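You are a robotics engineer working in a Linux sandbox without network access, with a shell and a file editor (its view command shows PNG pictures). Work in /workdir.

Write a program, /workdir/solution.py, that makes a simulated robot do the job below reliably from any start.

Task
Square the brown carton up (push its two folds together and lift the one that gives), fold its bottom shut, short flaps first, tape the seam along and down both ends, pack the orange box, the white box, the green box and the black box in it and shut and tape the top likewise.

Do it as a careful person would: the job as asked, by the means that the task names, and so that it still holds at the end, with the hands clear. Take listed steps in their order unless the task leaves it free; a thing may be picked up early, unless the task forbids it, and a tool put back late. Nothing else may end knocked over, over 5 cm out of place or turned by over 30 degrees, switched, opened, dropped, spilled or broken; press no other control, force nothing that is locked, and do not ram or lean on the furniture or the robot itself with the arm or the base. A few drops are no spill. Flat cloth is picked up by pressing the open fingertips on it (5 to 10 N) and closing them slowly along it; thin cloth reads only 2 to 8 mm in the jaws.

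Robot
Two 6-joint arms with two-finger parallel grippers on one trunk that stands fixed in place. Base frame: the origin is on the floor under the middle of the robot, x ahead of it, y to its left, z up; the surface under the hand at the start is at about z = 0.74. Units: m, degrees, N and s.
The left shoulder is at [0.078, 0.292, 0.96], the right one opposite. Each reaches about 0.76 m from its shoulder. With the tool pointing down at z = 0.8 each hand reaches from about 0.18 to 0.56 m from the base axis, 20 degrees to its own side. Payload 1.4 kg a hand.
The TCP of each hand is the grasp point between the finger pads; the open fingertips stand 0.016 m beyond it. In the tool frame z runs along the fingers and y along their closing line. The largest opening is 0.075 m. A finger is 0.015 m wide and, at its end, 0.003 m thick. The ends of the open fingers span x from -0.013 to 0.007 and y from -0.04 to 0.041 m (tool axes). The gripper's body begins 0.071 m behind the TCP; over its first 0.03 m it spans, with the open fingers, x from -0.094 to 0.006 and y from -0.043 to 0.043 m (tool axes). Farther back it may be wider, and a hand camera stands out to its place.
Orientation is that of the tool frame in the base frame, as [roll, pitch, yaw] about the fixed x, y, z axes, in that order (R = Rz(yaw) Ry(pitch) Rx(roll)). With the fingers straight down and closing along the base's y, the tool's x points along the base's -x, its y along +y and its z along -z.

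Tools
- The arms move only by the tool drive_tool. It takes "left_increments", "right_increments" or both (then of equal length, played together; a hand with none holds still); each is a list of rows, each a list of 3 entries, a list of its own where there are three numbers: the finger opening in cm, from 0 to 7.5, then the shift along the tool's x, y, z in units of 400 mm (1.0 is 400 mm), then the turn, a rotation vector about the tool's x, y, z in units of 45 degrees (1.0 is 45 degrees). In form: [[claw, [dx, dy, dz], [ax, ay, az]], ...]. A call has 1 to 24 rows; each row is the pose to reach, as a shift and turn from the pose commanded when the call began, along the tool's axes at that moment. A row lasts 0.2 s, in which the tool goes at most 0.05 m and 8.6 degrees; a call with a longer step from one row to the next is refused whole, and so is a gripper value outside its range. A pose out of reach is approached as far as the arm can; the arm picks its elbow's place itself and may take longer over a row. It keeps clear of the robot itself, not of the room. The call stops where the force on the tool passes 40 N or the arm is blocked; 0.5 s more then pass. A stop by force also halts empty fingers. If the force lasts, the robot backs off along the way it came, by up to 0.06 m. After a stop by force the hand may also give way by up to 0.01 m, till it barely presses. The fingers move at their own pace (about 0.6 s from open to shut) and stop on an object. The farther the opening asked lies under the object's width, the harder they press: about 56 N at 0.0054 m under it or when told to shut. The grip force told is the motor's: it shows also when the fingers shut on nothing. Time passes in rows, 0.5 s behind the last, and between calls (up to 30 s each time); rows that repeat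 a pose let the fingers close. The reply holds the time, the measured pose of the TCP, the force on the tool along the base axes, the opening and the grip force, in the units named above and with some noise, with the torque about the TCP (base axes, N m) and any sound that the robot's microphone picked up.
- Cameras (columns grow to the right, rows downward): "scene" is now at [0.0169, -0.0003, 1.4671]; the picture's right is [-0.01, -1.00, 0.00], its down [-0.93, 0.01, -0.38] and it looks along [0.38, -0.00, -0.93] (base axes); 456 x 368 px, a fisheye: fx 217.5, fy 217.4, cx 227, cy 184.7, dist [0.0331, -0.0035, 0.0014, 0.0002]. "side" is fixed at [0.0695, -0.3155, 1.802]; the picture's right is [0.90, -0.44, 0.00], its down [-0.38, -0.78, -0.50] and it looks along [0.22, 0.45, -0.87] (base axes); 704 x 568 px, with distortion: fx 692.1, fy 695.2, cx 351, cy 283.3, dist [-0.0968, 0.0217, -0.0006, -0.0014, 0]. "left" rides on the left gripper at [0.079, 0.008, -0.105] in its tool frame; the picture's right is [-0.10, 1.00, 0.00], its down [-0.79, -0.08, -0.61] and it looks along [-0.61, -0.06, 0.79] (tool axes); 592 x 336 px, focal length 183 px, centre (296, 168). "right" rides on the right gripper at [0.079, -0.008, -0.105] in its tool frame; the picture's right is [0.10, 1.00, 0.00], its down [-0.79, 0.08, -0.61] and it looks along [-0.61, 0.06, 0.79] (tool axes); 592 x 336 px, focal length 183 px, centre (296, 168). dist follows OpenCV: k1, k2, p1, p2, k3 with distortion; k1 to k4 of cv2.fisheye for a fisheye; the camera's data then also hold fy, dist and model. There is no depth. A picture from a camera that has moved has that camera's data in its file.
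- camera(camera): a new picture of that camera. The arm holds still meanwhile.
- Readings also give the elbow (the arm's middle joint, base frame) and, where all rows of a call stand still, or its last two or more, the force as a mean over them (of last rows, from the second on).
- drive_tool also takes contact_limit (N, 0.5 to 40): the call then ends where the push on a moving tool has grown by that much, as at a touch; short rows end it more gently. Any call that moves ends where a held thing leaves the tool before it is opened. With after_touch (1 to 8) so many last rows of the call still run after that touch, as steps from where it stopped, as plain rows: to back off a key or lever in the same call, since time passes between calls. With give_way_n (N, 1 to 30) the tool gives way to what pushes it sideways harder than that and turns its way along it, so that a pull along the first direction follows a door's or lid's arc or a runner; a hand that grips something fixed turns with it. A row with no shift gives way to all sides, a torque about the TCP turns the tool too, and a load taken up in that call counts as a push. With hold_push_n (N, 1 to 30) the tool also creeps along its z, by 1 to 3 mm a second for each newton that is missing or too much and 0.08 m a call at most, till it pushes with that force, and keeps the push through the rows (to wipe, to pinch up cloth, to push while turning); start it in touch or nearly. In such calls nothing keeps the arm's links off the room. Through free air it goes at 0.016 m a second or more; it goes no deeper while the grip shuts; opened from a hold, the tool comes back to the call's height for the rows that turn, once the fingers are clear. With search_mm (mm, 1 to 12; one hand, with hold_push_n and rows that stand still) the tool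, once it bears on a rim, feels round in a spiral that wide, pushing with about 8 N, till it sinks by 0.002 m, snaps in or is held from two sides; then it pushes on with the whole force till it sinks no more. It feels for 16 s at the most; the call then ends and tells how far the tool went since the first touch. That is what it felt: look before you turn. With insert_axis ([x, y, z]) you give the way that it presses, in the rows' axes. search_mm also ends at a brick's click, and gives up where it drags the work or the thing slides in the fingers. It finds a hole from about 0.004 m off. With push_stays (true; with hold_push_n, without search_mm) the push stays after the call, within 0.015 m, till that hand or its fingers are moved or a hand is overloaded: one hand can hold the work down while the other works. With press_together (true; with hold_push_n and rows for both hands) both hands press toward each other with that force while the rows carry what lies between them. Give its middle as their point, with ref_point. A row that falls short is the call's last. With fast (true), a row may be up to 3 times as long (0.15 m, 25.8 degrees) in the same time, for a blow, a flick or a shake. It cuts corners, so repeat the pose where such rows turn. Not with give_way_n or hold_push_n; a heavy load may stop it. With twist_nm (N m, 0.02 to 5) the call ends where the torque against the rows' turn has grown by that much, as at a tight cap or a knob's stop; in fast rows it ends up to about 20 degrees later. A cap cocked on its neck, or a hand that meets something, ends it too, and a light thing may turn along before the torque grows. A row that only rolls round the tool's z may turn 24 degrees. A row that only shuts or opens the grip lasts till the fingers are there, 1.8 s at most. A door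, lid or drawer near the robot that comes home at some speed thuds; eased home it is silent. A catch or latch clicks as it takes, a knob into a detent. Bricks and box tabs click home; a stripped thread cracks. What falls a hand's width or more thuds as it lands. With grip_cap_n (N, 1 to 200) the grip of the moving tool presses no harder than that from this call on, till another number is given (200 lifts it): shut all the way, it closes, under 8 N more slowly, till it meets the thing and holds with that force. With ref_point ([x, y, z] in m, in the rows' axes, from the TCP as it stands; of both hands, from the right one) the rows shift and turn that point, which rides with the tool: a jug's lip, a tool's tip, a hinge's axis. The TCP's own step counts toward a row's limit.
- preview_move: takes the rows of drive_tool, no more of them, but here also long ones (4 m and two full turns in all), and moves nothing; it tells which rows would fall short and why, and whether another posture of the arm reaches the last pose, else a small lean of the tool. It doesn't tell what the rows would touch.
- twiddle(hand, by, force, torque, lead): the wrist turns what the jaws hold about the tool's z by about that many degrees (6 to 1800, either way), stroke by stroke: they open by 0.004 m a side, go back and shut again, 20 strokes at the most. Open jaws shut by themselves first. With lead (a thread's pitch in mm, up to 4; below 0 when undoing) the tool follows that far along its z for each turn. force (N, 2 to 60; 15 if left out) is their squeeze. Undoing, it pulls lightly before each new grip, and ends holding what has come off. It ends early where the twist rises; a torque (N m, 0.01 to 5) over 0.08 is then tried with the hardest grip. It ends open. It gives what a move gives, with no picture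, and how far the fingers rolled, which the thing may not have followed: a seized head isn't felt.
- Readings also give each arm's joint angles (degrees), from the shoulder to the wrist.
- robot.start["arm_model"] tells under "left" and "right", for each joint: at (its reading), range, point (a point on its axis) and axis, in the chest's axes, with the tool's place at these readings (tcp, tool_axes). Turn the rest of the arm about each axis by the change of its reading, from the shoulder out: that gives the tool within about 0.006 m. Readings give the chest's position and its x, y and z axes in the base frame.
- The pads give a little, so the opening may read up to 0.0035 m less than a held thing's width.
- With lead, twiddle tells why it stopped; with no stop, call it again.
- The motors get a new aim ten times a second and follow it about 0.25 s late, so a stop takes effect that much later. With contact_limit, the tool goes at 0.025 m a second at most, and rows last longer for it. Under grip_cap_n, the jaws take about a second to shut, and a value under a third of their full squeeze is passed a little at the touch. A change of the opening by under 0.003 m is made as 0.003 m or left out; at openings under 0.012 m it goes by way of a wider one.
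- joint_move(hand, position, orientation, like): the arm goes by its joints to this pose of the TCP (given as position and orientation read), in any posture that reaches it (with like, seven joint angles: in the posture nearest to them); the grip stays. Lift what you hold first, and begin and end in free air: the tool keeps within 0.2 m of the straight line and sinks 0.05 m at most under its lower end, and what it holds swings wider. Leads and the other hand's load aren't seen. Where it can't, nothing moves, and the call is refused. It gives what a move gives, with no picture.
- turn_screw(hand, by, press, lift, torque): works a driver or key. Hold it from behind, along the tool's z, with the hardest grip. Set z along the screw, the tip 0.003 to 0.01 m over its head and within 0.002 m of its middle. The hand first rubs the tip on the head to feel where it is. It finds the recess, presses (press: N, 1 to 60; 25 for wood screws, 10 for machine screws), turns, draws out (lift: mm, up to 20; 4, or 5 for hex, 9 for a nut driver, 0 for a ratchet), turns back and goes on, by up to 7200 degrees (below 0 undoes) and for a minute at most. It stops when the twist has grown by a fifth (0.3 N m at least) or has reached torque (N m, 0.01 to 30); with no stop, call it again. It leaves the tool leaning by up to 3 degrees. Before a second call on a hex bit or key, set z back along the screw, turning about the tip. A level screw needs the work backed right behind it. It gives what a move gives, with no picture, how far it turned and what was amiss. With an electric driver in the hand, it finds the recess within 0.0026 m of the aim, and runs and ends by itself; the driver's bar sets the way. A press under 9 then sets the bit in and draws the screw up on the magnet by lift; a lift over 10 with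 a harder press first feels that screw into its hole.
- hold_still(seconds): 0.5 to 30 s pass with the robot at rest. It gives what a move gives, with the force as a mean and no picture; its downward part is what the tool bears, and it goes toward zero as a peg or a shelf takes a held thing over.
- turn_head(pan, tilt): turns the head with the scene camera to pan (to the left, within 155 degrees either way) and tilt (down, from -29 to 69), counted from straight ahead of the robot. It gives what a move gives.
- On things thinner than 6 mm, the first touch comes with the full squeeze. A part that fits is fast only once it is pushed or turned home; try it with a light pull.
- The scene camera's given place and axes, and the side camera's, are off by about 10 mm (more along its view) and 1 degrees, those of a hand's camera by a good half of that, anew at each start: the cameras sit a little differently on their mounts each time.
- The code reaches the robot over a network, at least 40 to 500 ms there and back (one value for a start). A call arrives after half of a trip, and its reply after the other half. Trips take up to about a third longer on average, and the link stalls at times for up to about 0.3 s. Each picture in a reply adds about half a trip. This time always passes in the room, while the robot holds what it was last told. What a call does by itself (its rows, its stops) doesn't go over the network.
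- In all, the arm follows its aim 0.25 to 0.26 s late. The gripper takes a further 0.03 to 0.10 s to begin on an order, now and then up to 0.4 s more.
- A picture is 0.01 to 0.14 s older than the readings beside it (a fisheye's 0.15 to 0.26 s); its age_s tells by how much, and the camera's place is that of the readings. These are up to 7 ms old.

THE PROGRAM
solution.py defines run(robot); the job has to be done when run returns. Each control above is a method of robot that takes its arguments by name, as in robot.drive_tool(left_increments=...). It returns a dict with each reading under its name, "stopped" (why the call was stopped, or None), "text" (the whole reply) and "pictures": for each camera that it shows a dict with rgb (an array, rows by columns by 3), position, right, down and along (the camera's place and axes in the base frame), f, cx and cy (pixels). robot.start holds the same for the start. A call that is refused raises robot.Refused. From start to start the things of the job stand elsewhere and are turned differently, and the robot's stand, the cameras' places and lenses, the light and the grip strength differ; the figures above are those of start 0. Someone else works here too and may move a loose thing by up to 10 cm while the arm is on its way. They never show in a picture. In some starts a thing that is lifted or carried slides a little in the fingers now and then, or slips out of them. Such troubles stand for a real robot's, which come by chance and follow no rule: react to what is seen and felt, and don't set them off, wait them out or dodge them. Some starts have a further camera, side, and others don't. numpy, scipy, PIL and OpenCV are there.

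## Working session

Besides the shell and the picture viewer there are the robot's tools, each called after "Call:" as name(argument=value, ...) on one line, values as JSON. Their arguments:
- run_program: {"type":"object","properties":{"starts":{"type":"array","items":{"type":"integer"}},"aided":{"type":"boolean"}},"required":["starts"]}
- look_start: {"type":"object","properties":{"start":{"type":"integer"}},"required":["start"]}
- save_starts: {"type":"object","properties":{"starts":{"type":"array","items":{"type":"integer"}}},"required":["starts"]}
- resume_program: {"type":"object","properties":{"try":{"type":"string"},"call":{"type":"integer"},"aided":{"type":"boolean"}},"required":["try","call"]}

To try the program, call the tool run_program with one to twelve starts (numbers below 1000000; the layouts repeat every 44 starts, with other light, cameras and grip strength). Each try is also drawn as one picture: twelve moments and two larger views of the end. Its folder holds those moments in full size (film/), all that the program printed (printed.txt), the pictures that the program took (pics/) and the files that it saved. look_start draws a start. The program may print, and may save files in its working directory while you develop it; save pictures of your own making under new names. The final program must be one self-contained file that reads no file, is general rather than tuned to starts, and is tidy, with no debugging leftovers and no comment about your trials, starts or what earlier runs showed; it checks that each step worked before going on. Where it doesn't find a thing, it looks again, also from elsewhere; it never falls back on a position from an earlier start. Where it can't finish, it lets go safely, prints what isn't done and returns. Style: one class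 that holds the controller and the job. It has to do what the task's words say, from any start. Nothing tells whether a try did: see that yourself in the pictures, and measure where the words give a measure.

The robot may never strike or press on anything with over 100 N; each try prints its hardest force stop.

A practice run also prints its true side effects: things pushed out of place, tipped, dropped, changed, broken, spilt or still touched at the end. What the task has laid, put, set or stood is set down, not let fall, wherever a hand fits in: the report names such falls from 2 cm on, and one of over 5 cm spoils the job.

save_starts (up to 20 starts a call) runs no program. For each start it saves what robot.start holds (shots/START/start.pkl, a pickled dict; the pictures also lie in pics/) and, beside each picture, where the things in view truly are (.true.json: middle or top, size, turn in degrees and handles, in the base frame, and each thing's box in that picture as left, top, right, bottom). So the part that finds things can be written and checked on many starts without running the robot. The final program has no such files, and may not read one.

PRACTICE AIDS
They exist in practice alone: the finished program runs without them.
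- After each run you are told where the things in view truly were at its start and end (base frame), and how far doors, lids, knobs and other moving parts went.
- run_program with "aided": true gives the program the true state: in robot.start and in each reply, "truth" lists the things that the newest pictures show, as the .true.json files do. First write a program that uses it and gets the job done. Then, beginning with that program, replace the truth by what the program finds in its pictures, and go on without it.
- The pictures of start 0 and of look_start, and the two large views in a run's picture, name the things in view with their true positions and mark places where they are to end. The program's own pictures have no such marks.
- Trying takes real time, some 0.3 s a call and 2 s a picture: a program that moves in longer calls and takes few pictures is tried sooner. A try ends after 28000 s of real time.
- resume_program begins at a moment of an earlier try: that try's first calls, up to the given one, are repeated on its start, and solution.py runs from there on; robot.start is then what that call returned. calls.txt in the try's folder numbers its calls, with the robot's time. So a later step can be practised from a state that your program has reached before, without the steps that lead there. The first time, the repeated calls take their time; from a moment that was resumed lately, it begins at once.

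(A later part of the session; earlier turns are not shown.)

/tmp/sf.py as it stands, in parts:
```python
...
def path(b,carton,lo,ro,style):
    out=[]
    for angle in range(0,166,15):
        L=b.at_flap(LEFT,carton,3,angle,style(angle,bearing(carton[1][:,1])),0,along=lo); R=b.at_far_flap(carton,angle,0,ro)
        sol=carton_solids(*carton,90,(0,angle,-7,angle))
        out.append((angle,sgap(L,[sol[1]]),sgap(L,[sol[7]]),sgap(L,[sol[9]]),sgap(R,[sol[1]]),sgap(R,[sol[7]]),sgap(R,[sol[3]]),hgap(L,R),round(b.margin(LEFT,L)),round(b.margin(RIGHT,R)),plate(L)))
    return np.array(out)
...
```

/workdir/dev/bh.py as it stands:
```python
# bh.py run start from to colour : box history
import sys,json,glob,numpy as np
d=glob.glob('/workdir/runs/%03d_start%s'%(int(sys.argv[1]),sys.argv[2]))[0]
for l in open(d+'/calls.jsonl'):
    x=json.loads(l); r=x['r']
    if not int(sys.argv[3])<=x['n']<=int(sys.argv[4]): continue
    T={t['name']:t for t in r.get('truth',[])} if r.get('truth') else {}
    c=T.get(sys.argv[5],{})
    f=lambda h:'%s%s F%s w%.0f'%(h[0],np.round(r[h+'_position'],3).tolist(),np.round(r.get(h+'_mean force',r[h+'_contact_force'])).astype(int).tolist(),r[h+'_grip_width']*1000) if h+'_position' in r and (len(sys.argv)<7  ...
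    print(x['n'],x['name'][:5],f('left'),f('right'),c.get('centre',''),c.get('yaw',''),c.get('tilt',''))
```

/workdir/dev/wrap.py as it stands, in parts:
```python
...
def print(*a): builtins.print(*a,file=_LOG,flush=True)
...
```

```bash
cd /workdir; python3 dev/bh.py 93 321 118 146 "brown carton back wall" | cut -c1-190; grep -a "^#1[1-4][0-9] " runs/093_start321/log.txt | cut -c1-220 | head -30; cat src/d_makeup.py
```

```text
118 drive l[0.164, 0.522, 1.014] F[0, 0, 1] w62 r[0.325, 0.035, 0.857] F[0, 0, -1] w46 [0.253, -0.004, 0.75]  
119 drive l[0.164, 0.522, 1.014] F[0, 0, 0] w62 r[0.319, -0.39, 0.845] F[-2, 1, -1] w46 [0.253, -0.004, 0.75]  
120 drive l[0.164, 0.522, 1.014] F[0, 0, 0] w62 r[0.315, -0.39, 0.808] F[0, 0, 0] w46 [0.253, -0.004, 0.75]  
121 drive l[0.164, 0.522, 1.014] F[0, 1, 0] w62 r[0.32, -0.391, 0.783] F[0, 0, 0] w46 [0.253, -0.004, 0.75]  
122 drive l[0.164, 0.522, 1.014] F[0, 0, 0] w62 r[0.318, -0.391, 0.773] F[-2, 0, 12] w46 [0.253, -0.004, 0.75]  
123 drive l[0.164, 0.522, 1.014] F[0, 1, 0] w62 r[0.32, -0.392, 0.771] F[-1, 0, 3] w62 [0.253, -0.004, 0.75]  
124 drive l[0.164, 0.522, 1.014] F[0, 0, 0] w62 r[0.324, -0.391, 0.887] F[0, 0, 0] w62 [0.253, -0.004, 0.75]  
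125 drive l[0.164, 0.522, 1.014] F[1, 0, 1] w62 r[0.164, -0.522, 1.015] F[1, -1, 0] w62   
126 camer     
127 drive l[0.451, 0.158, 0.853] F[-3, 1, 0] w0 r[0.262, -0.142, 0.869] F[0, 0, 2] w0 [0.253, -0.004, 0.75]  
128 drive l[0.45, 0.157, 0.794] F[0, 0, 2] w0 r[0.262, -0.141, 0.808] F[0, 0, 2] w0 [0.253, -0.004, 0.75]  
129 camer   [0.253, -0.004, 0.75]  
130 drive l[0.45, 0.157, 0.77] F[0, 0, 1] w0 r[0.263, -0.14, 0.784] F[-1, 0, 1] w0 [0.253, -0.004, 0.75]  
131 drive l[0.452, 0.156, 0.771] F[-4, 1, 0] w0 r[0.263, -0.139, 0.783] F[-1, 1, 1] w0 [0.253, -0.004, 0.75]  
132 drive l[0.45, 0.157, 0.753] F[-2, 1, 8] w0 r[0.26, -0.139, 0.763] F[0, -6, 16] w0 [0.253, -0.004, 0.75]  
133 drive l[0.45, 0.157, 0.755] F[3, -1, 0] w0 r[0.262, -0.138, 0.766] F[2, 0, -1] w0 [0.253, -0.004, 0.75]  
134 drive l[0.449, 0.154, 0.756] F[3, -1, -1] w0 r[0.263, -0.135, 0.767] F[1, 0, -1] w0 [0.253, -0.004, 0.75]  
135 drive l[0.445, 0.15, 0.756] F[4, 0, -1] w0 r[0.264, -0.131, 0.766] F[0, 0, 0] w0 [0.253, -0.004, 0.75]  
136 drive l[0.443, 0.148, 0.756] F[4, 0, -2] w0 r[0.265, -0.128, 0.766] F[1, 0, -1] w0 [0.253, -0.004, 0.75]  
137 drive l[0.438, 0.138, 0.758] F[4, 6, 1] w0 r[0.274, -0.119, 0.768] F[-4, -8, 4] w0 [0.254, -0.004, 0.75]  
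138 drive l[0.43, 0.153, 0.759] F[4, 7, -1] w0 r[0.427, -0.153, 0.763] F[-4, -6, 4] w0 [0.346, -0.063, 0.751]  
139 drive l[0.431, 0.167, 0.758] F[4, -1, -1] w0 r[0.427, -0.165, 0.763] F[0, 3, 2] w0 [0.346, -0.063, 0.75]  
140 drive l[0.434, 0.178, 0.854] F[0, -1, 0] w0 r[0.438, -0.178, 0.856] F[0, 0, -1] w0 [0.346, -0.063, 0.75]  
141 drive l[0.165, 0.523, 1.016] F[0, 2, 1] w0 r[0.166, -0.523, 1.014] F[0, -2, 0] w0   
142 camer     
143 drive l[0.345, 0.188, 0.854] F[-1, 0, 0] w0 r[0.339, -0.178, 0.865] F[-1, -1, 0] w0 [0.346, -0.063, 0.75]  
144 drive l[0.344, 0.187, 0.795] F[0, 1, 2] w0 r[0.338, -0.177, 0.806] F[0, -1, 1] w0 [0.346, -0.063, 0.75]  
145 camer   [0.346, -0.063, 0.75]  
146 drive l[0.344, 0.187, 0.771] F[-1, 1, 2] w0 r[0.338, -0.177, 0.781] F[-1, 0, 1] w0 [0.346, -0.063, 0.75]  
    # ---- Squaring the carton up and standing it on end ----

    def at_fold(self, hand, flat, inset, height, force=(0, 0), lean=25, along=0, roll=0):
        """The aim for shut fingers at their side of the flat carton; the force is given inward and upward."""
        frame, side = rot(Z, flat[2]), SIDE[hand]
        point = vec(*flat[:2], self.floor[hand] + height) + frame @ (along, side * (HALF_FLAT - inset), 0)
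        shy = np.interp(point[0], (0.26, 0.3), (-12, 0))  # Keeps the hand's camera off the chest.
        return self.poke(hand, point, facing(hand, lean, shy, flat[2], roll),
                         frame @ (0, -side * force[0], force[1]), tip_on)

    def sole(self, hand):
        """The height of the lowest corner of the shut fingers."""
        position, axes = self.pose(hand)
        return position[2] - tip_on(0 * Z, axes)[0][2]

    def flank(self, flat, heights, **style):
        """Sets the shut fingers down beside the folds, feels for the table and takes them to some heights over it."""
        def beside(gap, height=None):
            return {hand: self.at_fold(hand, flat, -gap, height or heights[hand], **style) for hand in HANDS}
        self.floor = dict.fromkeys(HANDS, TABLE)
        self.swing(**beside(0.018, 0.1))
        self.move(**beside(0.018, 0.04), hold=1)
        self.confirm_carton()
        self.settle(**beside(0.018, 0.016), tries=1)
        self.move(**beside(0.018, -0.008), step=0.004, hold=2)
        touched = {hand: self.sole(hand) + 0.001 for hand in HANDS}
        self.floor = dict(touched)
        for gap in (0.018, 0.013, 0.009, 0.006):
            self.move(**beside(gap), hold=1)
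            errors = {hand: touched[hand] + heights[hand] - self.sole(hand) for hand in HANDS}
            self.floor = {hand: self.floor[hand] + 0.7 * errors[hand] for hand in HANDS}

    def shift_flat(self, flat, goal):
        """Slides the flat carton to another (x, y, yaw) between the fingertips."""
        nearest = flat[0] - HALF_FLAT * abs(np.sin(np.radians(flat[2])))
        style = dict(lean=15, along=0.085 if nearest < 0.29 else 0)

        def stage(place, inset, force, height=0.002):
            return {hand: self.at_fold(hand, place, inset, height, (force, 0), **style) for hand in HANDS}
        self.flank(flat, dict.fromkeys(HANDS, 0.002), **style)
        self.follow([stage(flat, 0, 2), stage(flat, 0, 7)], step=0.004, hold=1)
        self.follow([stage(place, 0, 7) for place in np.linspace(flat, goal, 7)[1:]], step=0.012, hold=1)
        self.follow([stage(goal, 0, 0), stage(goal, -0.012, 0, 0.004)], step=0.006)
        self.follow([stage(goal, -0.02, 0, 0.1)])

    def open_flat(self, flat):
        """Pushes the folds together and leads the right one up, over and back to square."""
        def left(force, lean=25):
            return self.at_fold(LEFT, flat, -0.003, 0.002, (force, -0.15 * force), lean)

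        def right(angle, force):
            cos, sin = np.cos(np.radians(angle)), np.sin(np.radians(angle))
            out = np.interp(angle, (30, 90, 145), (WIDTH, 0.118, 0.108))
            if angle < 90:
                return self.at_fold(RIGHT, flat, WIDTH * (1 - cos), 0.002 + WIDTH * (sin - 1) + out,
                                    (force, force * WIDTH * sin / (LENGTH + WIDTH * cos)))
            return self.at_fold(RIGHT, flat, WIDTH - 0.002 - out * cos, 0.002 + out * sin, (force * sin, force * cos))

        def lifted(force, height=0.035):
            return self.at_fold(RIGHT, flat, -0.002, height, (force, force * (height - 0.005) / 0.32))

        self.flank(flat, {LEFT: 0.002, RIGHT: 0.005})
        self.move([left(1), left(8)], [lifted(1, 0.005), lifted(8, 0.005)], step=0.006, hold=1)
        with contextlib.suppress(Stopped):
            for forces in ((8, 12), (16, 20), (23, 27)):
                self.move([left(force) for force in forces], [lifted(force) for force in forces], step=0.008, hold=2)
        arc = ((17, 12, 25), (22, 8, 25), (35, 6, 28), (45, 4, 31), (60, 3, 35))
        self.follow([{LEFT: left(force, lean), RIGHT: right(angle, force)} for angle, force, lean in arc], step=0.01, hold=1)
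        if np.linalg.norm(self.tip(LEFT) - self.tip(RIGHT)) > 0.305:
            self.move(left(4), [right(angle, 4) for angle in (40, 20, 3)], step=0.01)
            raise Failure('the carton did not open')
        self.move([left(3, 40)], [right(angle, 3) for angle in (75, 90, 100, 110)], step=0.01, hold=1)
        self.move([self.at_fold(LEFT, flat, -0.05, 0.05, lean=40), self.at_fold(LEFT, flat, -0.09, 0.2)], step=0.03)
        for angle in (120, 128, 133, 137, 141):
            self.move(right=right(angle, 3), step=0.008, hold=2)
            if angle > 130 and np.linalg.norm(self.force(RIGHT)) > 12:
                break
        self.wait(20)
        self.move(right=[self.at_fold(RIGHT, flat, WIDTH - 0.002 - 0.097 * np.cos(angle), 0.002 + 0.097 * np.sin(angle))
                         for angle in np.radians(range(135, 69, -13))], step=0.01)
        self.move(right=self.at_fold(RIGHT, flat, 0.06, 0.2))

    def square_up(self):
        """Brings the flat carton to the middle, clear of the gun, and opens it into a tube."""
        for _ in range(3):
            flat = self.find_flat()
            goal = vec(np.clip(flat[0], 0.35, 0.43), self.gun_place[1] - 0.375, 0)
            if np.all(np.abs(flat - goal) < (0.02, 0.025, 8)):
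                self.open_flat(flat)
                self.park(*HANDS)
                self.find_tube()
                self.flat = None
                return
            self.shift_flat(flat, goal)
            self.park(*HANDS)
        raise Failure('the flat carton could not be brought to the middle')

    def find_tube(self):
        """The (x, y, yaw) of the opened carton, which either lies on its side or stands on its flaps."""
        return self.seek_carton('opened carton', [functools.partial(lying, fold=90), on_flaps],
                                ((*self.spot[:2], 0), 0.14, 36), ((*self.spot[:2], 0), 0.24, 90))

    def find_carton(self, stance, *states):
        """The (centre, axes) of the carton standing on_flaps or upright, with its upper flaps in one of some states."""
        shapes = [functools.partial(stance, upper=flaps) for flaps in states]
        x, y, yaw = self.seek_carton('standing carton', shapes, (self.spot, 0.14, 36), (self.spot, 0.24, 90))
        return frame_of(self.solids, yaw)

    def place_carton(self, stance, *states):
        """The same, after bringing the carton to its spot if it stands too far off that."""
        for _ in range(4):
            centre, frame = self.find_carton(stance, *states)
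            place = vec(*centre[:2], bearing(frame[:, 0]))
            if np.all(np.abs(place - self.spot) < (0.022, 0.022, 6)):
                return centre, frame
            crosswise = vec(0, 0, 90 * round((place[2] - 8) / 90))
            self.slide_carton(place - crosswise, self.spot - crosswise, LENGTH if crosswise.any() else WIDTH,
                              centre[2] - TABLE + 0.025)
        raise Failure('the carton could not be brought to its spot')

    def slide_carton(self, start, goal, width, height):
        """Takes the carton by two opposite walls from one (x, y, yaw) toward another, just clear of the mat."""
        start, goal = vec(*start, width), vec(*goal[:2], np.clip(goal[2], -45, 61), width)
        along = np.clip(0.35 - start[0] + width / 2 * abs(np.sin(np.radians(start[2]))), 0, 0.03)
        self.pinch(start, along, height)
        self.follow([self.at_walls(place, along, height + 0.012, force=5) for place in np.linspace(start, goal, 5)]
                    + [self.at_walls(goal, along, height - 0.002, force=5)], step=0.008, hold=1)
        self.unpinch(goal)

    def flap_hold(self, yaw, tilt):
        """The right hand's axes on the right long flap of a carton whose seam has some yaw."""
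        return facing(RIGHT, 20, tilt, yaw - 90, -90)

    def stand_up(self):
        """Lifts the lying tube by its upper bottom flap, so that it hangs bottom up, and stands it on its spot."""
        (x, y, yaw), spot = self.find_tube(), self.spot
        if self.shape is on_flaps:
            return
        if not 0.33 < x < 0.47 or yaw > 15:
            self.slide_carton((x, y, yaw), (0.39, spot[1], 0), LENGTH, 0.07)
            x, y, yaw = self.find_tube()
        frame = rot(Z, yaw)
        grasp = vec(x, y, TABLE + 0.006 + WIDTH) + frame @ (0.025 - HINGES[0] - FLAP, -0.01, 0)
        axes = self.flap_hold(yaw + 90, 50)
        before = grasp - 0.03 * axes[:, 2]
        self.swing(right=(before + 0.07 * Z, axes, OPEN))
        self.move(right=(before, axes), step=0.02, hold=1)
        self.confirm_carton()
        self.move(right=(grasp, axes), step=0.02, hold=1)
        rise = frame @ (0.01, 0, 0.034)
        self.move(right=[(grasp + rise * share, axes, OPEN * (1 - share)) for share in np.arange(1, 7) / 6], hold=3)
        if self.opening(RIGHT) < 0.002:
            raise Failure('the flap was missed')
        start, end = (grasp + rise) * (1, 1, 0), vec(*spot[:2], 0) + rot(Z, spot[2]) @ (0.012, -WIDTH / 2 - 0.003, 0)
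        way = ((0, 0, 0.965, 45), (0.15, 0, 1.0, 30), (0.45, 0.2, 1.005, 12), (0.85, 0.7, 0.99, -3), (1, 1, 0.975, -9))
        self.move(right=[(start + (end - start) * share + height * Z, self.flap_hold(np.interp(turn, (0, 1), (yaw + 90, spot[2])), tilt))
                         for share, turn, height, tilt in way], step=0.02, hold=1)
        self.move(right=(end + 0.954 * Z, self.flap_hold(spot[2], -9)), step=0.004, hold=2)
        self.grip(RIGHT, 4)
        self.move(right=self.shifted(RIGHT, -0.07 * self.aim[RIGHT][1][:, 2]))
        self.park(RIGHT)
        self.find_carton(on_flaps, ALL_UP)

    def at_walls(self, walls, x, z, gap=0, force=0, twists=(0, 0)):
        """The aims for both hands' shut fingers on two opposite walls, given by their (x, y, yaw, distance)."""
        frame = rot(Z, walls[2])
        return {hand: self.poke(hand, vec(*walls[:2], TABLE) + frame @ (x, side * (walls[3] / 2 + 0.008 + gap), z),
                                rot(frame[:, 1], twist) @ facing(hand, 42, 15, np.clip(walls[2], -20, 30) + 20 * side),
                                frame @ (0, -side * force, 0.06 * force))
                for (hand, side), twist in zip(SIDE.items(), twists)}

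    def pinch(self, walls, x, z):
        """Takes the carton between the fingertips, some way along its walls and over the table."""
        self.swing(**self.at_walls(walls, x, 0.2, 0.04))
        self.move(**self.at_walls(walls, x, z, 0.025), hold=1)
        self.confirm_carton()
        self.settle(**self.at_walls(walls, x, z, 0.008))
        self.follow([self.at_walls(walls, x, z, force=force) for force in (1, 5)], step=0.004, hold=1)

    def unpinch(self, walls):
        x, _, z = ((self.tip(LEFT) + self.tip(RIGHT)) / 2 - (*walls[:2], TABLE)) @ rot(Z, walls[2])
        self.follow([self.at_walls(walls, x, z + rise, gap, force) for rise, gap, force in
                     ((-0.001, 0, 1), (0, 0.012, 0), (0.02, 0.04, 0))], step=0.008)
        self.follow([self.at_walls(walls, x, 0.22, 0.05)])
        self.park(*HANDS)

    def find_stance(self):
        """Tells how the carton with its taped bottom stands: on_flaps, on_end or upright."""
        def find(view):
            (place, score), (_, on_end_score) = (fit_carton(view, stance, self.spot, 0.18, 36) for stance in (upright, on_end))
            if max(score, on_end_score) < 0.7:
                return None
            if on_end_score > score - 0.15:
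                return on_end
            return on_flaps if tape_cover(view, frame_of(on_flaps(*place), place[2]), SEAM) > 0.6 else upright
        return self.seek('standing carton', find)

    def roll_over(self, stance):
        """Pinches the long walls off centre, lifts till the carton swings round, and rolls it onto its bottom."""
        back, inward, half = 0.024, 0.034, LENGTH / 2 + CARD
        radius = np.hypot(half + back, inward + HINGES[0] + CARD / 2)
        x, z = (-back, HINGES[0] + FLAP - inward) if stance is on_flaps else (-inward, half + back)
        centre, frame = self.find_carton(stance, SHUT if stance is on_flaps else ALL_UP)
        start, walls = vec(*centre[:2], bearing(frame[:, 0]), WIDTH), vec(*self.spot + 0.012 * X, WIDTH)
        self.pinch(start, x, z)
        for share in (0.35, 0.65, 1):
            self.follow([self.at_walls(start, x + 0.02 * share, z + (radius + 0.035 - z) * share, force=5)], step=0.01, hold=1)
        # Twisting the fingertips against each other frees the carton from their friction.
        self.follow([self.at_walls(walls, -half - 0.005, radius + 0.035, force=5, twists=twists)
                     for twists in ((0, 0), (-12, 24), (24, -12), (24, 24))], step=0.015, hold=8)

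        def rolled(angles):
            return [self.at_walls(walls, radius * np.sin(np.radians(angle)) - half, radius * np.cos(np.radians(angle)),
                                  force=5, twists=[np.interp(angle, (20, 45), (24, 0))] * 2) for angle in angles]
        self.follow([self.at_walls(walls, -half - 0.005, radius + 0.01, force=5, twists=(24, 24)),
                     *rolled(range(15, 44, 7))], step=0.008)
        with contextlib.suppress(Stopped):
            self.follow(rolled(range(48, 69, 5)), step=0.003, contact_limit=10)
        self.unpinch(walls)

    def turn_over(self):
        if (stance := self.find_stance()) is not upright:
            self.roll_over(stance)
            if self.find_stance() is not upright:
                raise Failure('the carton did not turn over')

    # ---- Flaps ----

    def at_flap(self, hand, carton, wall, angle, axes, force=0, out=0.05, off=0.003, along=0, across=0):
        """The aim for a fingertip that presses on the outside of an upper flap, folded in by an angle."""
        centre, frame = carton
        normal = frame @ rot(Z, 90 * wall) @ -Y
        hinge = centre + normal * ((WIDTH, LENGTH)[wall % 2] + CARD) / 2 + HINGES[wall] * Z
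        fold = rot(np.cross(Z, normal), -angle)
        point = hinge + fold @ (out * Z + off * normal) + along * frame[:, wall % 2]
        return self.poke(hand, point, axes, across * frame[:, 1] - force * fold @ normal)

    def at_short_flap(self, hand, carton, angle, force=0, out=None, **where):
        """The left hand works on the far short flap and the right one on the near one, their pushes head on."""
        wall, leans, roll = (1, (25, 15, -2), 0) if hand == LEFT else (3, (28, 18, 1), -10)
        axes = facing(hand, np.interp(angle, (100, 135, 165), leans), 12.5, bearing(-carton[1][:, 1]), roll)
        out = out or np.interp(angle, (100, 135), (0.05, 0.04))
        return self.at_flap(hand, carton, wall, angle, axes, force, out, along=0.02, **where)

    def at_long_flap(self, hand, carton, angle, force=0, out=0.048, off=0.004, **where):
        wall, tilt, skew = (2, np.interp(angle, (10, 60), (15, 6)), 0) if hand == LEFT else (0, 15, -10)
        axes = facing(hand, np.interp(angle, (10, 90), (65, 42)), tilt, bearing(carton[1][:, 0]) + skew)
        return self.at_flap(hand, carton, wall, angle, axes, force, out, off, 0.008, **where)

    def push_short_flaps(self, stage, seconds):
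        """Folds both short flaps at once through stage(angle, force), and holds them at the end."""
        self.swing(**stage(0, out=0.11, off=0.035))
        self.move(**stage(0, off=0.02), hold=1)
        self.confirm_carton()
        self.settle(**stage(0, off=0.009))
        self.follow([stage(angle, np.interp(angle, (0, 25, 120, 165), (0, 2.5, 2.5, 4.5))) for angle in range(0, 166, 15)],
                    step=0.007, hold=1)
        self.wait(seconds)

    def true_up(self):
        """Pushes the standing tube's sharp corners together till it is square; tells where it then stands."""
        def stage(gap, z=0.01):
            return {hand: self.poke(hand, centre + frame @ (side * (LENGTH / 2 + CARD + gap), -side * across, z),
                                    facing(hand, 32, 12, bearing(-frame[:, 1]), -35 * (hand == RIGHT)), -0.5 * side * frame[:, 0],
                                    functools.partial(tip_on, normal=side * frame[:, 0])) for hand, side in SIDE.items()}
        for depth in (0.003, 0.005, 0.007, 0.009):
            centre, frame = self.place_carton(on_flaps, ALL_UP, HALF_IN, SHORT_IN)
            if abs(self.skew) < 4.5:
                return centre, frame
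            across = 0.05 * np.sign(self.skew)
            self.swing(**stage(0.035, 0.15))
            self.move(**stage(0.025), hold=1)
            self.confirm_carton()
            self.settle(**stage(0.016))
            self.move(**stage(-depth), step=0.003, hold=1)
            self.follow([stage(0.025), stage(0.035, 0.15)], step=0.02)
            self.park(*HANDS)
        raise Failure('the carton stays out of square')

    def fold_short_flaps(self):
        """Folds both short bottom flaps in, and far enough down that they stay level."""
        carton = self.true_up()

        def stage(*push, **where):
            return {hand: self.at_short_flap(hand, carton, *push, **where) for hand in HANDS}
        self.push_short_flaps(stage, 3)
        self.follow([stage(angle) for angle in range(150, 59, -15)], step=0.012)
        self.move(**stage(60, out=0.07, off=0.09))
        self.park(*HANDS)

    def reach_long_flaps(self, carton, *hands):
        def stage(**where):
            return {hand: self.at_long_flap(hand, carton, 0, **where) for hand in hands}
        self.swing(**stage(out=0.13, off=0.05))
        self.move(**stage(off=0.035), hold=1)
        if hands == HANDS:
            self.confirm_carton()
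        self.settle(**stage(off=0.018), tolerance=0.002)

    def push_long_flap(self, hand, carton, steadying):
        """Folds a long flap flat; steadying(across) aims the other hand, which takes up the sideways push."""
        for group in (((-10, 0), (0, 1), (10, 4), (20, 6)), ((30, 6), (45, 5)), ((60, 5), (75, 5), (90, 5))):
            self.follow([{hand: self.at_long_flap(hand, carton, angle, force, 0.05),
                          OTHER[hand]: steadying(force * np.cos(np.radians(angle)))} for angle, force in group],
                        step=0.006, hold=1)
            if np.linalg.norm(self.pose(hand)[0] - self.at_long_flap(hand, carton, group[-1][0], 0, 0.05)[0]) > 0.02:
                raise Failure('a long flap did not fold')

    def fold_long_flaps(self, carton, steadying, retreat):
        """Folds the left long flap while the right hand steadies the carton, holds it down, and folds the right one."""
        def holding(rise, across=0):
            return self.at_long_flap(LEFT, carton, 90, 12, 0.05, 0.004 + rise, across=-across)
        self.push_long_flap(LEFT, carton, steadying)
        rise = self.bear_down(LEFT, holding, 14)
        self.move(right=retreat, step=0.012)
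        self.reach_long_flaps(carton, RIGHT)
        self.push_long_flap(RIGHT, carton, functools.partial(holding, rise))
        self.wait(8)
        self.follow([{hand: self.at_long_flap(hand, carton, angle) for hand in HANDS} for angle in (90, 75, 60, 45, 30)],
                    step=0.01)
        self.move(**{hand: self.at_long_flap(hand, carton, 30, out=0.09, off=0.05) for hand in HANDS})
        self.park(*HANDS)

    def fold_bottom(self):
        self.fold_short_flaps()
        carton = self.place_carton(on_flaps, SHORT_IN)
        self.reach_long_flaps(carton, *HANDS)
        self.fold_long_flaps(carton, lambda across: self.at_long_flap(RIGHT, carton, 3.5 * across - 8, across, 0.038),
                             self.at_long_flap(RIGHT, carton, 0, off=0.035))

    def fold_top(self):
        """The boxes stop the near short flap from taking a set, so the right hand holds it down for the first long flap."""
        carton = self.place_carton(upright, ALL_UP, HALF_IN, (0, 95, 0, 60))
        far = functools.partial(self.at_short_flap, LEFT, carton)

        def near(angle, force=0, out=0.05, **where):
            tilt = np.interp(angle, (30, 90), (45, 32)) - np.interp(out, (0.05, 0.11), (0, 14))
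            axes = facing(RIGHT, 0, tilt, bearing(carton[1][:, 0]) + 12)
            return self.at_flap(RIGHT, carton, 3, min(angle, 95), axes, force, out, along=-0.022, **where)

        def holding(rise, across=0):
            return near(95, 10, off=0.003 + rise, across=across)
        self.push_short_flaps(lambda *push, **where: {LEFT: far(*push, **where), RIGHT: near(*push, **where)}, 4)
        self.move([far(angle) for angle in range(150, 59, -15)], step=0.012)
        self.move(far(60, out=0.07, off=0.09))
        rise = self.bear_down(RIGHT, holding, 16)
        self.reach_long_flaps(carton, LEFT)
        self.fold_long_flaps(carton, functools.partial(holding, rise),
                             [near(95), near(90, off=0.03), near(90, out=0.02, off=0.11)])
```

```bash
cd /workdir; python3 - <<'E'
import json
for l in open('/workdir/runs/093_start341/calls.jsonl'):
    x=json.loads(l); r=x['r']
    if x['n'] in (1,40,48,50,53,54,56,60,70) and r.get('truth'):
        print(x['n'],[(t['name'][:12],t.get('centre'),t.get('yaw'),t.get('tilt')) for t in r['truth'] if 'carton' not in t['name']])
E
grep -a "^#[0-6]\?[0-9] " runs/093_start341/log.txt | cut -c1-200 | head -30
```

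```text
1 [('orange box', [0.592, -0.124, 0.757], -39.0, 0), ('white box', [0.575, 0.003, 0.757], -29.0, 0), ('green box', [0.591, 0.084, 0.757], 175.0, 0), ('black box', [0.564, 0.167, 0.757], 131.0, 0), ('red tape gun', [0.409, 0.329, 0.769], 10.0, 0), ('blue case', [0.55, -0.322, 0.761], -90.0, 0), ('white guide ', [0.405, 0.485, 0.762], -90.0, 0)]
40 [('orange box', [0.592, -0.124, 0.757], -39.0, 0), ('white box', [0.575, 0.003, 0.757], -29.0, 0), ('green box', [0.591, 0.084, 0.757], 175.0, 0), ('black box', [0.564, 0.167, 0.757], 131.0, 0), ('roll hub', [0.29, 0.505, 0.756], -90.0, 0), ('clamp disc', [0.3, 0.645, 0.747], -90.0, 0), ('white guide ', [0.405, 0.485, 0.762], -90.0, 0), ('black guide ', [0.47, 0.485, 0.762], -90.0, 0), ('guard film r', [0.29, 0.785, 0.755], -90.0, 0), ('red tape gun', [0.409, 0.329, 0.769], 10.0, 0)]
48 [('orange box', [0.585, -0.126, 0.82], -39.0, 1), ('white box', [0.575, 0.003, 0.757], -29.0, 0), ('green box', [0.591, 0.084, 0.757], 175.0, 0), ('black box', [0.564, 0.167, 0.757], 131.0, 0), ('blue case', [0.55, -0.322, 0.761], -90.0, 0), ('blue case li', [0.775, -0.322, 0.758], -90.0, 0), ('roll hub', [0.29, 0.505, 0.756], -90.0, 0), ('clamp disc', [0.3, 0.645, 0.747], -90.0, 0)]
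50 [('orange box', [0.375, -0.306, 0.826], -2.0, 1), ('white box', [0.575, 0.003, 0.757], -29.0, 0), ('green box', [0.591, 0.084, 0.757], 175.0, 0), ('black box', [0.564, 0.167, 0.757], 131.0, 0), ('blue case', [0.55, -0.322, 0.761], -90.0, 0), ('roll hub', [0.29, 0.505, 0.756], -90.0, 0), ('clamp disc', [0.3, 0.645, 0.747], -90.0, 0), ('white guide ', [0.405, 0.485, 0.762], -90.0, 0), ('black guide ', [0.47, 0.485, 0.762], -90.0, 0), ('guard film r', [0.29, 0.785, 0.755], -90.0, 0), ('red tape gun', [0.409, 0.329, 0.769], 10.0, 0)]
53 [('orange box', [0.379, -0.302, 0.764], -1.0, 0), ('white box', [0.575, 0.003, 0.757], -29.0, 0), ('green box', [0.591, 0.084, 0.757], 175.0, 0), ('black box', [0.564, 0.167, 0.757], 131.0, 0), ('blue case', [0.55, -0.322, 0.761], -90.0, 0), ('roll hub', [0.29, 0.505, 0.756], -90.0, 0), ('clamp disc', [0.3, 0.645, 0.747], -90.0, 0), ('white guide ', [0.405, 0.485, 0.762], -90.0, 0), ('black guide ', [0.47, 0.485, 0.762], -90.0, 0), ('guard film r', [0.29, 0.785, 0.755], -90.0, 0), ('red tape gun', [0.409, 0.329, 0.769], 10.0, 0)]
54 [('orange box', [0.376, -0.302, 0.757], 0.0, 0), ('white box', [0.575, 0.003, 0.757], -29.0, 0), ('green box', [0.591, 0.084, 0.757], 175.0, 0), ('black box', [0.564, 0.167, 0.757], 131.0, 0), ('blue case', [0.55, -0.322, 0.761], -90.0, 0), ('roll hub', [0.29, 0.505, 0.756], -90.0, 0), ('clamp disc', [0.3, 0.645, 0.747], -90.0, 0), ('white guide ', [0.405, 0.485, 0.762], -90.0, 0), ('black guide ', [0.47, 0.485, 0.762], -90.0, 0), ('guard film r', [0.29, 0.785, 0.755], -90.0, 0), ('red tape gun', [0.409, 0.329, 0.769], 10.0, 0)]
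56 [('orange box', [0.376, -0.302, 0.757], 0.0, 0), ('white box', [0.575, 0.003, 0.757], -29.0, 0), ('green box', [0.591, 0.084, 0.757], 175.0, 0), ('black box', [0.564, 0.167, 0.757], 131.0, 0), ('blue case', [0.55, -0.322, 0.761], -90.0, 0), ('roll hub', [0.29, 0.505, 0.756], -90.0, 0), ('clamp disc', [0.3, 0.645, 0.747], -90.0, 0), ('white guide ', [0.405, 0.485, 0.762], -90.0, 0), ('black guide ', [0.47, 0.485, 0.762], -90.0, 0), ('guard film r', [0.29, 0.785, 0.755], -90.0, 0), ('red tape gun', [0.409, 0.329, 0.769], 10.0, 0)]
60 [('orange box', [0.377, -0.302, 0.757], 0.0, 0), ('white box', [0.575, 0.003, 0.757], -29.0, 0), ('green box', [0.591, 0.084, 0.757], 175.0, 0), ('black box', [0.564, 0.167, 0.757], 131.0, 0), ('blue case', [0.55, -0.322, 0.761], -90.0, 0), ('roll hub', [0.29, 0.505, 0.756], -90.0, 0), ('clamp disc', [0.3, 0.645, 0.747], -90.0, 0), ('white guide ', [0.405, 0.485, 0.762], -90.0, 0), ('black guide ', [0.47, 0.485, 0.762], -90.0, 0), ('guard film r', [0.29, 0.785, 0.755], -90.0, 0), ('red tape gun', [0.409, 0.329, 0.769], 10.0, 0)]
70 [('orange box', [0.377, -0.302, 0.757], 0.0, 0), ('white box', [0.575, 0.003, 0.757], -29.0, 0), ('green box', [0.591, 0.084, 0.757], 175.0, 0), ('black box', [0.564, 0.167, 0.757], 131.0, 0), ('roll hub', [0.29, 0.505, 0.756], -90.0, 0), ('blue case', [0.55, -0.322, 0.761], -90.0, 0), ('clamp disc', [0.3, 0.645, 0.747], -90.0, 0), ('white guide ', [0.405, 0.485, 0.762], -90.0, 0), ('guard film r', [0.29, 0.785, 0.755], -90.0, 0), ('black guide ', [0.47, 0.485, 0.762], -90.0, 0), ('red tape gun', [0.409, 0.329, 0.769], 10.0, 0)]
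#54 STOPPED stopped in row 3 (right hand): the force on the tool passed its limit at 41 N (the readings are from after the
#56 STOPPED stopped in row 3 (right hand): the force on the tool passed its limit at 45 N (the readings are from after the
#56 FAILED lined | stopped in row 3 (right hand): the force on the tool passed its limit at 45 N (the reading | play<play<move<lower<move_box<line_boxes_up
#56  l[0.167 0.515 0.996] F[-1.  1. -1.] r[ 0.379 -0.306  0.756] F[-17.  -0.  37.]  [0.355, 0.135, 0.742] -90.0 0
#57 STOPPED stopped in row 3 (right hand): the force on the tool passed its limit at 42 N (the readings are from after the
```

```bash
cd /workdir; grep -n "^[A-Z_]* *=\|^[A-Z_, ]* = " src/a_geo.py | cut -c1-170; python3 - <<'E'
import sys; sys.path.insert(0,'/workdir/dev')
import json
for l in open('/workdir/runs/093_start321/calls.jsonl'):
    x=json.loads(l); r=x['r']
    if x['n'] in (1,137,138) and r.get('truth'):
        print(x['n'],[(t['name'],t.get('centre'),t.get('yaw'),t.get('size')) for t in r['truth'] if 'blue' in t['name'] or 'wall' in t['name']])
E
ls runs/093_start321/pics | grep scene.png | tr '\n' ' '
```

```text
16:LEFT, RIGHT = HANDS = ('left', 'right')
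17:SIDE, OTHER = {LEFT: 1, RIGHT: -1}, {LEFT: RIGHT, RIGHT: LEFT}
18:X, Y, Z = np.eye(3)
19:DOWN = np.diag([-1.0, 1.0, -1.0])
20:TABLE = 0.74
23:RANGES = np.array([[-148, 173], [-88, 118], [2, 175], [-88, 88], [2, 178], [-118, 118]], float)
24:SHOULDER, UPPER_ARM, WRIST = 0.02, 0.264, 0.0741
25:FOREARM = np.array([-0.06, 0, 0.245])
26:TOOL = np.array([0.044, 0, 0.1663])
27:YIELD = np.array([0.17, 0.17, 0.17, 5.05, 5.05, 5.05])
28:FLEX = 0.00025
29:TIP = np.array([-0.002, 0, 0.016])
30:OPEN = 7.5
31:CHEST_PLATE = (-0.335, 0, 0, 0.83), np.array([1, 1, 0.08])
32:FAR_AWAY = (2, 0, 0, TABLE), np.ones(3)
35:LENGTH, WIDTH, FLAP, CARD = 0.19, 0.13, 0.065, 0.004
36:HALF_FLAT = (LENGTH + WIDTH) / 2
37:HINGES = (0.0465, 0.042, 0.0465, 0.042)
38:ALL_UP, HALF_IN, SHORT_IN = (0, 0, 0, 0), (0, 58, 0, 58), (0, 95, 0, 95)
39:CREASED, SHUT = (52, 95, 52, 95), (90, 95, 90, 95)
40:FLAT = np.array([0.223, 0.328, 0.01])
41:BOX, BOX_ON_SIDE = np.array([0.072, 0.048, 0.034]), np.array([0.072, 0.034, 0.048])
42:BOXES = ('orange', 'white', 'green', 'black')
43:TOTE = np.array([0.19, 0.19, 0.042])
46:ROLLER, ROLLER_RADIUS = np.array([0.1415, -0.0505, 0.003]), 0.012
47:SEAM = [(x, HINGES[0] + CARD / 2) for x in np.linspace(-0.085, 0.085, 18)]
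48:ROLLER_WAY = (LENGTH / 2 + CARD + ROLLER_RADIUS, HINGES[0] + CARD / 2 + ROLLER_RADIUS)
49:GUN = np.array([0.307, 0.125, 0.058])
50:GUN_MIDDLE, GUN_WEIGHT = np.array([0.03, 0, 0]), 4.5
54:MAT = np.array([93, 145, 184])
55:COLOURS = {
1 [('brown carton left wall', [0.338, 0.131, 0.748], None, None), ('brown carton back wall', [0.253, -0.004, 0.75], None, None), ('blue case', [0.5, -0.272, 0.761], -90.0, [0.19, 0.19, 0.042])]
137 [('brown carton left wall', [0.338, 0.133, 0.748], None, None), ('brown carton back wall', [0.254, -0.004, 0.75], None, None), ('blue case', [0.5, -0.272, 0.761], -90.0, [0.19, 0.19, 0.042])]
138 [('brown carton left wall', [0.35, 0.097, 0.748], None, None), ('brown carton back wall', [0.346, -0.063, 0.751], None, None), ('blue case', [0.552, -0.285, 0.761], -99.0, [0.19, 0.19, 0.042])]
000_scene.png 003_scene.png 043_scene.png 044_scene.png 045_scene.png 046_scene.png 047_scene.png 048_scene.png 049_scene.png 072_scene.png 091_scene.png 111_scene.png 133_scene.png 151_scene.png 154_scene.png 168_scene.png 171_scene.png 197_scene.png 198_scene.png 201_scene.png 209_scene.png 210_scene.png 213_scene.png 224_scene.png 227_scene.png 249_scene.png 264_scene.png 265_scene.png 270_scene.png 273_scene.png 339_scene.png 340_scene.png 349_scene.png 350_scene.png 353_scene.png 370_scene.png 371_scene.png 372_scene.png 383_scene.png 396_scene.png 405_scene.png 406_scene.png 417_scene.png 429_scene.png 433_scene.png 434_scene.png 459_scene.png 460_scene.png 461_scene.png 493_scene.png 494_scene.png 495_scene.png 511_scene.png 512_scene.png 523_scene.png 533_scene.png 542_scene.png 543_scene.png 554_scene.png 568_scene.png 572_scene.png 575_scene.png 606_scene.png 621_scene.png 622_scene.png 627_scene.png 630_scene.png 694_scene.png 695_scene.png 704_scene.png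 720_scene.png 
```

```bash
cd /workdir; cat src/b_core.py
```

```text
class CartonPacker:
    """The controller and the job."""

    HEAD_TILT = 65
    LEAST_BEND = 32  # A straighter elbow makes the joints' friction read as a large force.
    PARKED = vec(-65, -10, 105, 70, 90, 0)
    REST_POSTURE = vec(0, 20, 100, 60, 90, 0)
    FINGER_ENDS = vec((0.004, -0.04, 0.015), (0.004, 0.04, 0.015))

    def __init__(self, robot):
        self.robot = robot
        self.reading = robot.start
        self.arm_errors = {hand: np.zeros(11) for hand in HANDS}
        self.mount_errors = {camera: np.zeros(6) for camera in (*HANDS, 'scene')}
        self.command = {hand: self.read_pose(hand) for hand in HANDS}
        self.aim = dict(self.command)
        self.claw = {hand: OPEN for hand in HANDS}
        self.burden = {hand: None for hand in HANDS}
        self.gains, self.heard = {}, ''
        self.boxes, self.dropped, self.row, self.fixtures = {}, set(), [], []
        self.placard = self.gap = FAR_AWAY
        self.flat = self.spot = self.shape = self.solids = self.skew = self.floor = None
        self.gun_shape = self.gun_place = self.gun_home = self.gun_hold = self.steer = self.press = self.taped = None

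    # ---- Readings and motion. Poses are true ones: the arms' errors are taken out on the way. ----

    def read_pose(self, hand):
        return (np.array(self.reading[hand + '_position'], float),
                Rotation.from_euler('xyz', self.reading[hand + '_orientation'], degrees=True).as_matrix())

    def read_joints(self, hand):
        return inverse(hand, *self.read_pose(hand))[0]

    def true_pose(self, hand, q):
        return arm_with_errors(hand, q, self.arm_errors[hand])

    def pose(self, hand):
        return self.true_pose(hand, self.read_joints(hand))

    def tip(self, hand):
        position, axes = self.pose(hand)
        return position + axes @ TIP

    def force(self, hand):
        return np.array(self.reading.get(hand + '_mean force', self.reading[hand + '_contact_force']), float)

    def opening(self, hand):
        return self.reading[hand + '_grip_width']

    def joints_for(self, hand, pose):
        """The joint readings at a pose, and the margin to the end of the arm's reach (negative beyond it)."""
        errors = self.arm_errors[hand]
        plumb = rot(X, errors[9]) @ rot(Y, errors[10])
        q, reach = inverse(hand, (pose[0] - errors[6:9] - arm_base(hand)) @ plumb + arm_base(hand), plumb.T @ pose[1])
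        q = q - errors[:6]
        return q, min(reach / 2 - 1, *(q - RANGES[:, 0]), *(RANGES[:, 1] - q))

    def margin(self, hand, pose):
        return self.joints_for(hand, pose)[1]

    def reaching(self, hand, pose_for, axes, margin=6, most=48):
        """The pose_for(axes) whose axes are tilted away from the arm's base as little as its reach allows."""
        pivot = np.cross(unit((pose_for(axes)[0] - arm_base(hand)) * (1, 1, 0)), Z)
        poses = []
        for tilt in range(0, most + 1, 2):
            poses.append(pose_for(rot(pivot, tilt) @ axes))
            if self.margin(hand, poses[-1]) >= margin:
                break
        return max(poses, key=lambda pose: self.margin(hand, pose))

    def yielding(self, hand, q, force, point):
        """How far the joints yield while the tool exerts a force at one of its points."""
        def place(q):
            return placed(point, *self.true_pose(hand, q))
        return YIELD * [(place(q + 0.01 * e) - place(q)) @ force / np.radians(0.01) for e in np.eye(6)]

    def pushing(self, hand, pose, force, point=TIP):
        """The aim that leaves the soft arm at a pose while it exerts a force."""
        q = self.joints_for(hand, (pose[0] + FLEX * force, pose[1]))[0]
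        return self.true_pose(hand, q + self.yielding(hand, q, force, point))

    def poke(self, hand, point, axes, force=0 * Z, place=tip_at):
        """The aim for shut fingers that press with their tips at a point."""
        return (*self.reaching(hand, lambda axes: self.pushing(hand, place(point, axes), force), axes), 0)

    def joint_aim(self, hand, pose):
        """The joint angles to command for a pose, with the sag under what the hand carries made up for."""
        q = self.joints_for(hand, pose)[0]
        return q if self.burden[hand] is None else q + self.yielding(hand, q, *self.burden[hand])

    def move(self, left=(), right=(), step=0.04, hold=0, **options):
        """Leads the hands together through poses, each with an optional finger opening in cm as third entry.

        A row covers at most step metres; hold repeats the last row.
        """
        ways = {hand: way if isinstance(way, list) else [way] for hand, way in zip(HANDS, (left, right)) if way}
        rows = {hand: [] for hand in ways}
        for i in range(max(map(len, ways.values()))):
            goals = {hand: way[min(i, len(way) - 1)] for hand, way in ways.items()}
            turns = {hand: turn_between(self.aim[hand][1], goals[hand][1]) for hand in ways}
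            count = int(max(max(np.linalg.norm(goals[hand][0] - self.aim[hand][0]) / step,
                                np.linalg.norm(turns[hand]) / 7.5) for hand in ways) - 1e-3) + 1
            for hand, (position, axes, *claw) in goals.items():
                start, start_axes = self.aim[hand]
                self.claw[hand] = claw[0] if claw else self.claw[hand]
                for share in np.arange(1, count + 1) / count:
                    pose = start + (position - start) * share, start_axes @ turned(turns[hand] * share)
                    rows[hand].append((self.joint_aim(hand, pose), self.claw[hand]))
                self.aim[hand] = position, axes
        self.play({hand: rows[hand] + rows[hand][-1:] * hold for hand in rows}, **options)

    def follow(self, stages, **options):
        """Moves through stages, each of which holds a pose for every hand that takes part."""
        self.move(**{hand: [stage[hand] for stage in stages] for hand in stages[0]}, **options)

    def swing(self, left=None, right=None, hold=0):
        """Takes the hands through free air to poses, with the joints turning evenly and no dip on the way."""
        rows = {}
        for hand, goal in zip(HANDS, (left, right)):
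            if goal:
                start, end = inverse(hand, *self.command[hand])[0], self.joint_aim(hand, goal)
                floor = min(self.underside(hand, start), self.underside(hand, end))
                self.aim[hand], self.claw[hand] = goal[:2], goal[2] if len(goal) > 2 else self.claw[hand]
                rows[hand] = []
                for share in [*(0.5 - 0.5 * np.cos(np.linspace(0, np.pi, 8)[1:]))] + [1] * hold:
                    q = start + (end - start) * share
                    while self.underside(hand, q) < floor - 0.003:
                        q[1] -= 0.5
                    rows[hand].append((q, self.claw[hand]))
        self.play(rows)

    def underside(self, hand, q):
        return placed(np.concatenate(hand_solids(0.075)), *self.true_pose(hand, q))[:, 2].min()

    def play(self, rows, **options):
        """Drives rows of (joint readings, finger opening), with rows put in between where a step is too long."""
        here = {hand: inverse(hand, *self.command[hand])[0] for hand in rows}
        poses = {hand: [] for hand in rows}
        for row in zip(*rows.values()):
            goals = {hand: np.clip(q, RANGES[:, 0] + 1, RANGES[:, 1] - 1) for hand, (q, _) in zip(rows, row)}
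            for count in itertools.count(1):
                parts = {hand: [forward(hand, q) for q in np.linspace(here[hand], goals[hand], count + 1)]
                         for hand in rows}
                if all(np.linalg.norm(b[0] - a[0]) < 0.048 and np.linalg.norm(turn_between(a[1], b[1])) < 8.4
                       and np.abs(goals[hand] - here[hand]).max() < 11 * count
                       for hand, part in parts.items() for a, b in zip(part, part[1:])):
                    break
            for hand, (_, claw) in zip(rows, row):
                poses[hand] += [(*pose, claw) for pose in parts[hand][1:]]
            here = goals
        for first in range(0, max(map(len, poses.values())), 24):
            increments = {}
            for hand in rows:
                origin, axes = self.command[hand]
                increments[hand + '_increments'] = [
                    [float(claw), list((position - origin) @ axes / 0.4), list(turn_between(axes, goal) / 45)]
                    for position, goal, claw in poses[hand][first:first + 24]]
                self.command[hand] = poses[hand][first:first + 24][-1][:2]
            self.reading = self.robot.drive_tool(**increments, **options)
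            self.heard += str(self.reading.get('heard', ''))
            trouble = self.reading['stopped'] or next((key for key in self.reading if 'out of reach' in key), None)
            if trouble:
                self.command.update({hand: self.read_pose(hand) for hand in rows})
                self.aim.update({hand: self.pose(hand) for hand in rows})
                raise Stopped(trouble)

    def settle(self, left=None, right=None, tolerance=0.0012, tries=3):
        """Brings the hands to poses in free air, making up for what the joints' friction leaves short."""
        goals = {hand: goal for hand, goal in zip(HANDS, (left, right)) if goal}
        self.move(hold=1, **goals)
        for _ in range(tries):
            rows = {}
            for hand, goal in goals.items():
                if np.linalg.norm(self.pose(hand)[0] - goal[0]) > tolerance:
                    short = self.joints_for(hand, goal)[0] - self.read_joints(hand)
                    rows[hand] = [(inverse(hand, *self.command[hand])[0] + 0.8 * short, self.claw[hand])] * 2
            if rows:
                self.play(rows)

    def shifted(self, hand, offset, *claw):
        return (self.aim[hand][0] + offset, self.aim[hand][1], *claw)

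    def lower(self, hand, depth, force=4, step=0.003):
        """Lowers a hand step by step until something bears it; tells if that happened within a depth."""
        self.move(hold=2, **{hand: self.shifted(hand, -step * Z)})
        free = self.force(hand)[2]
        for _ in range(round(depth / step) - 1):
            self.move(hold=2, **{hand: self.shifted(hand, -step * Z)})
            if self.force(hand)[2] > free + force:
                return True
        return False

    def bear_down(self, hand, aim_for, force):
        """Finds the rise at which aim_for(rise) has a hand press down with some force."""
        rise = 0
        for _ in range(4):
            self.move(hold=2, **{hand: aim_for(rise)})
            excess = self.force(hand)[2] - force
            if abs(excess) < 3:
                break
            rise += excess / 3500
        return rise

    def grip(self, hand, claw, rows=4, **options):
        self.move(**{hand: self.shifted(hand, 0 * Z, claw)}, hold=rows - 1, **options)

    def wait(self, seconds):
        self.reading = self.robot.hold_still(seconds=seconds)

    def park(self, *hands):
        """Swings hands out to the sides, where they hide nothing from the head."""
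        self.swing(**{hand: self.true_pose(hand, self.PARKED) for hand in hands})

    def back_off(self, *hands):
        """Draws hands out of whatever they are at, up and a little apart, in short moves that may each be stopped."""
        for rise in (0, 0.03, 0.04, 0.05, 0.13):
            for hand in hands:
                position, axes = self.pose(hand)
                position = position + np.clip(1 - position[2], 0, rise) * Z + 0.15 * rise * SIDE[hand] * Y
                position -= 0.02 * axes[:, 2] * (rise == 0)
                pose = self.reaching(hand, lambda axes: tip_at(position + self.pose(hand)[1] @ TIP, axes), axes, 3, 16)
                self.aim[hand] = pose
                with contextlib.suppress(Stopped):
                    self.play({hand: [(np.clip(self.joint_aim(hand, pose), *(RANGES.T + [[3], [-3]])), self.claw[hand])]})
        for hand in hands:
            self.realign(hand)

    def realign(self, hand):
        """Commands the pose that the rows count from outright, since a pose out of reach leaves it uncertain."""
        position, axes = self.command[hand]
        with contextlib.suppress(self.robot.Refused):
            self.reading = self.robot.joint_move(hand=hand, position=list(position), like=self.reading[hand + '_joint angles'],
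                                                 orientation=list(Rotation.from_matrix(axes).as_euler('xyz', degrees=True)))

    # ---- Pictures ----

    def robot_solids(self, camera):
        """The parts of the robot that can hide something from a camera."""
        solids = [block((0.1, y, 0.86), (0.16, y + 0.1, 0.9)) for y in np.arange(-0.4, 0.35, 0.1)]
        for hand in HANDS:
            parts = [placed(solid, *self.pose(hand)) for solid in hand_solids(self.opening(hand))]
            joints = [block(point - size, point + size)
                      for point, size in zip(links(hand, self.read_joints(hand))[0], (0.038, 0.038, 0.046, 0.04))]
            solids += parts[:3] if hand == camera else parts + [np.r_[a, b] for a, b in zip(joints, joints[1:])]
        return solids

    def corrected(self, view, arm_errors, mount_errors):
        """A view with its camera moved from where it was reported to where the errors put it."""
        position, axes = view['reported']
        if view['camera'] in HANDS:
            read, read_axes = forward(view['camera'], view['joints'])
            true, true_axes = arm_with_errors(view['camera'], view['joints'], arm_errors)
            position, axes = true + true_axes @ read_axes.T @ (position - read), true_axes @ read_axes.T @ axes
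        return dict(view, position=position + axes @ mount_errors[:3], axes=axes @ turned(mount_errors[3:]))

    def look(self, camera):
        """A new picture, with its camera's true pose and the mask of what the robot doesn't hide."""
        view = dict(self.robot.camera(camera=camera)['pictures'][camera], camera=camera)
        axes = Rotation.from_matrix(np.c_[view['right'], view['down'], view['along']]).as_matrix()
        if camera not in self.gains:
            self.gains[camera] = white_balance(view['rgb'], white_balance(view['rgb'], np.ones(3)))
        view.update(rgb=balanced(view['rgb'], white_balance(view['rgb'], self.gains[camera])),
                    reported=(np.array(view['position'], float), axes), barred=[self.placard],
                    joints=self.read_joints(camera) if camera in HANDS else None,
                    doubt=1e-4 if self.mount_errors[camera].any() else 0.02)
        view = self.corrected(view, self.arm_errors.get(camera), self.mount_errors[camera])
        view['clear'] = unhidden(view, self.robot_solids(camera))
        return view

    def viewpoints(self):
        """Pictures of the bench from one place after another, for as long as more are asked for."""
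        yield self.look('scene')
        for pan in (-20, 20):
            self.robot.turn_head(pan=pan, tilt=58)
            view = self.look('scene')
            self.robot.turn_head(pan=0, tilt=self.HEAD_TILT)
            yield view
        for hand in HANDS:
            if self.burden[hand] is None:
                self.swing(hold=2, **{hand: (vec(0.32, 0.2 * SIDE[hand], 1.01), facing(hand, 0, 16, -25 * SIDE[hand]), OPEN)})
                view = self.look(hand)
                self.park(hand)
                yield view

    def seek(self, name, find):
        """What find(view) makes of the first picture in which it finds its thing."""
        for view in self.viewpoints():
            if (found := find(view)) is not None:
                return found
        raise Failure(f'the {name} was not found')

    def seek_carton(self, name, shapes, *searches):
        """The (x, y, yaw) of the carton, which has one of some shapes; a search is a (guess, reach, turn)."""
        def find(view):
            fits = []
            for where in searches:
                fits += [(*fit_carton(view, shape, *where), shape) for shape in shapes]
                place, score, shape = max(fits, key=lambda fit: fit[1])
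                if score > 0.8:
                    break
            return (place, shape) if score > 0.55 else None
        place, self.shape = self.seek(name, find)
        self.solids, self.skew = self.shape(*place), place[3]
        return place[:3]

    def confirm_carton(self):
        """Looks, with the hands about to touch it, whether the carton is still where it was found."""
        view, centre = self.look('scene'), np.concatenate(self.solids).mean(0)

        def moved(x):
            return [placed(solid - centre, centre + (*x[:2], 0), rot(Z, x[2])) for solid in self.solids], [view]
        shift, [(points, matched)] = fit_outline(moved, np.zeros(3), (0.01, 0.01, 4), 'brown', (8, 4, 2))
        if matched < 0.4 * points or np.any(np.abs(shift) > (0.007, 0.007, 5)):
            raise Failure('the carton is not where it was')
```

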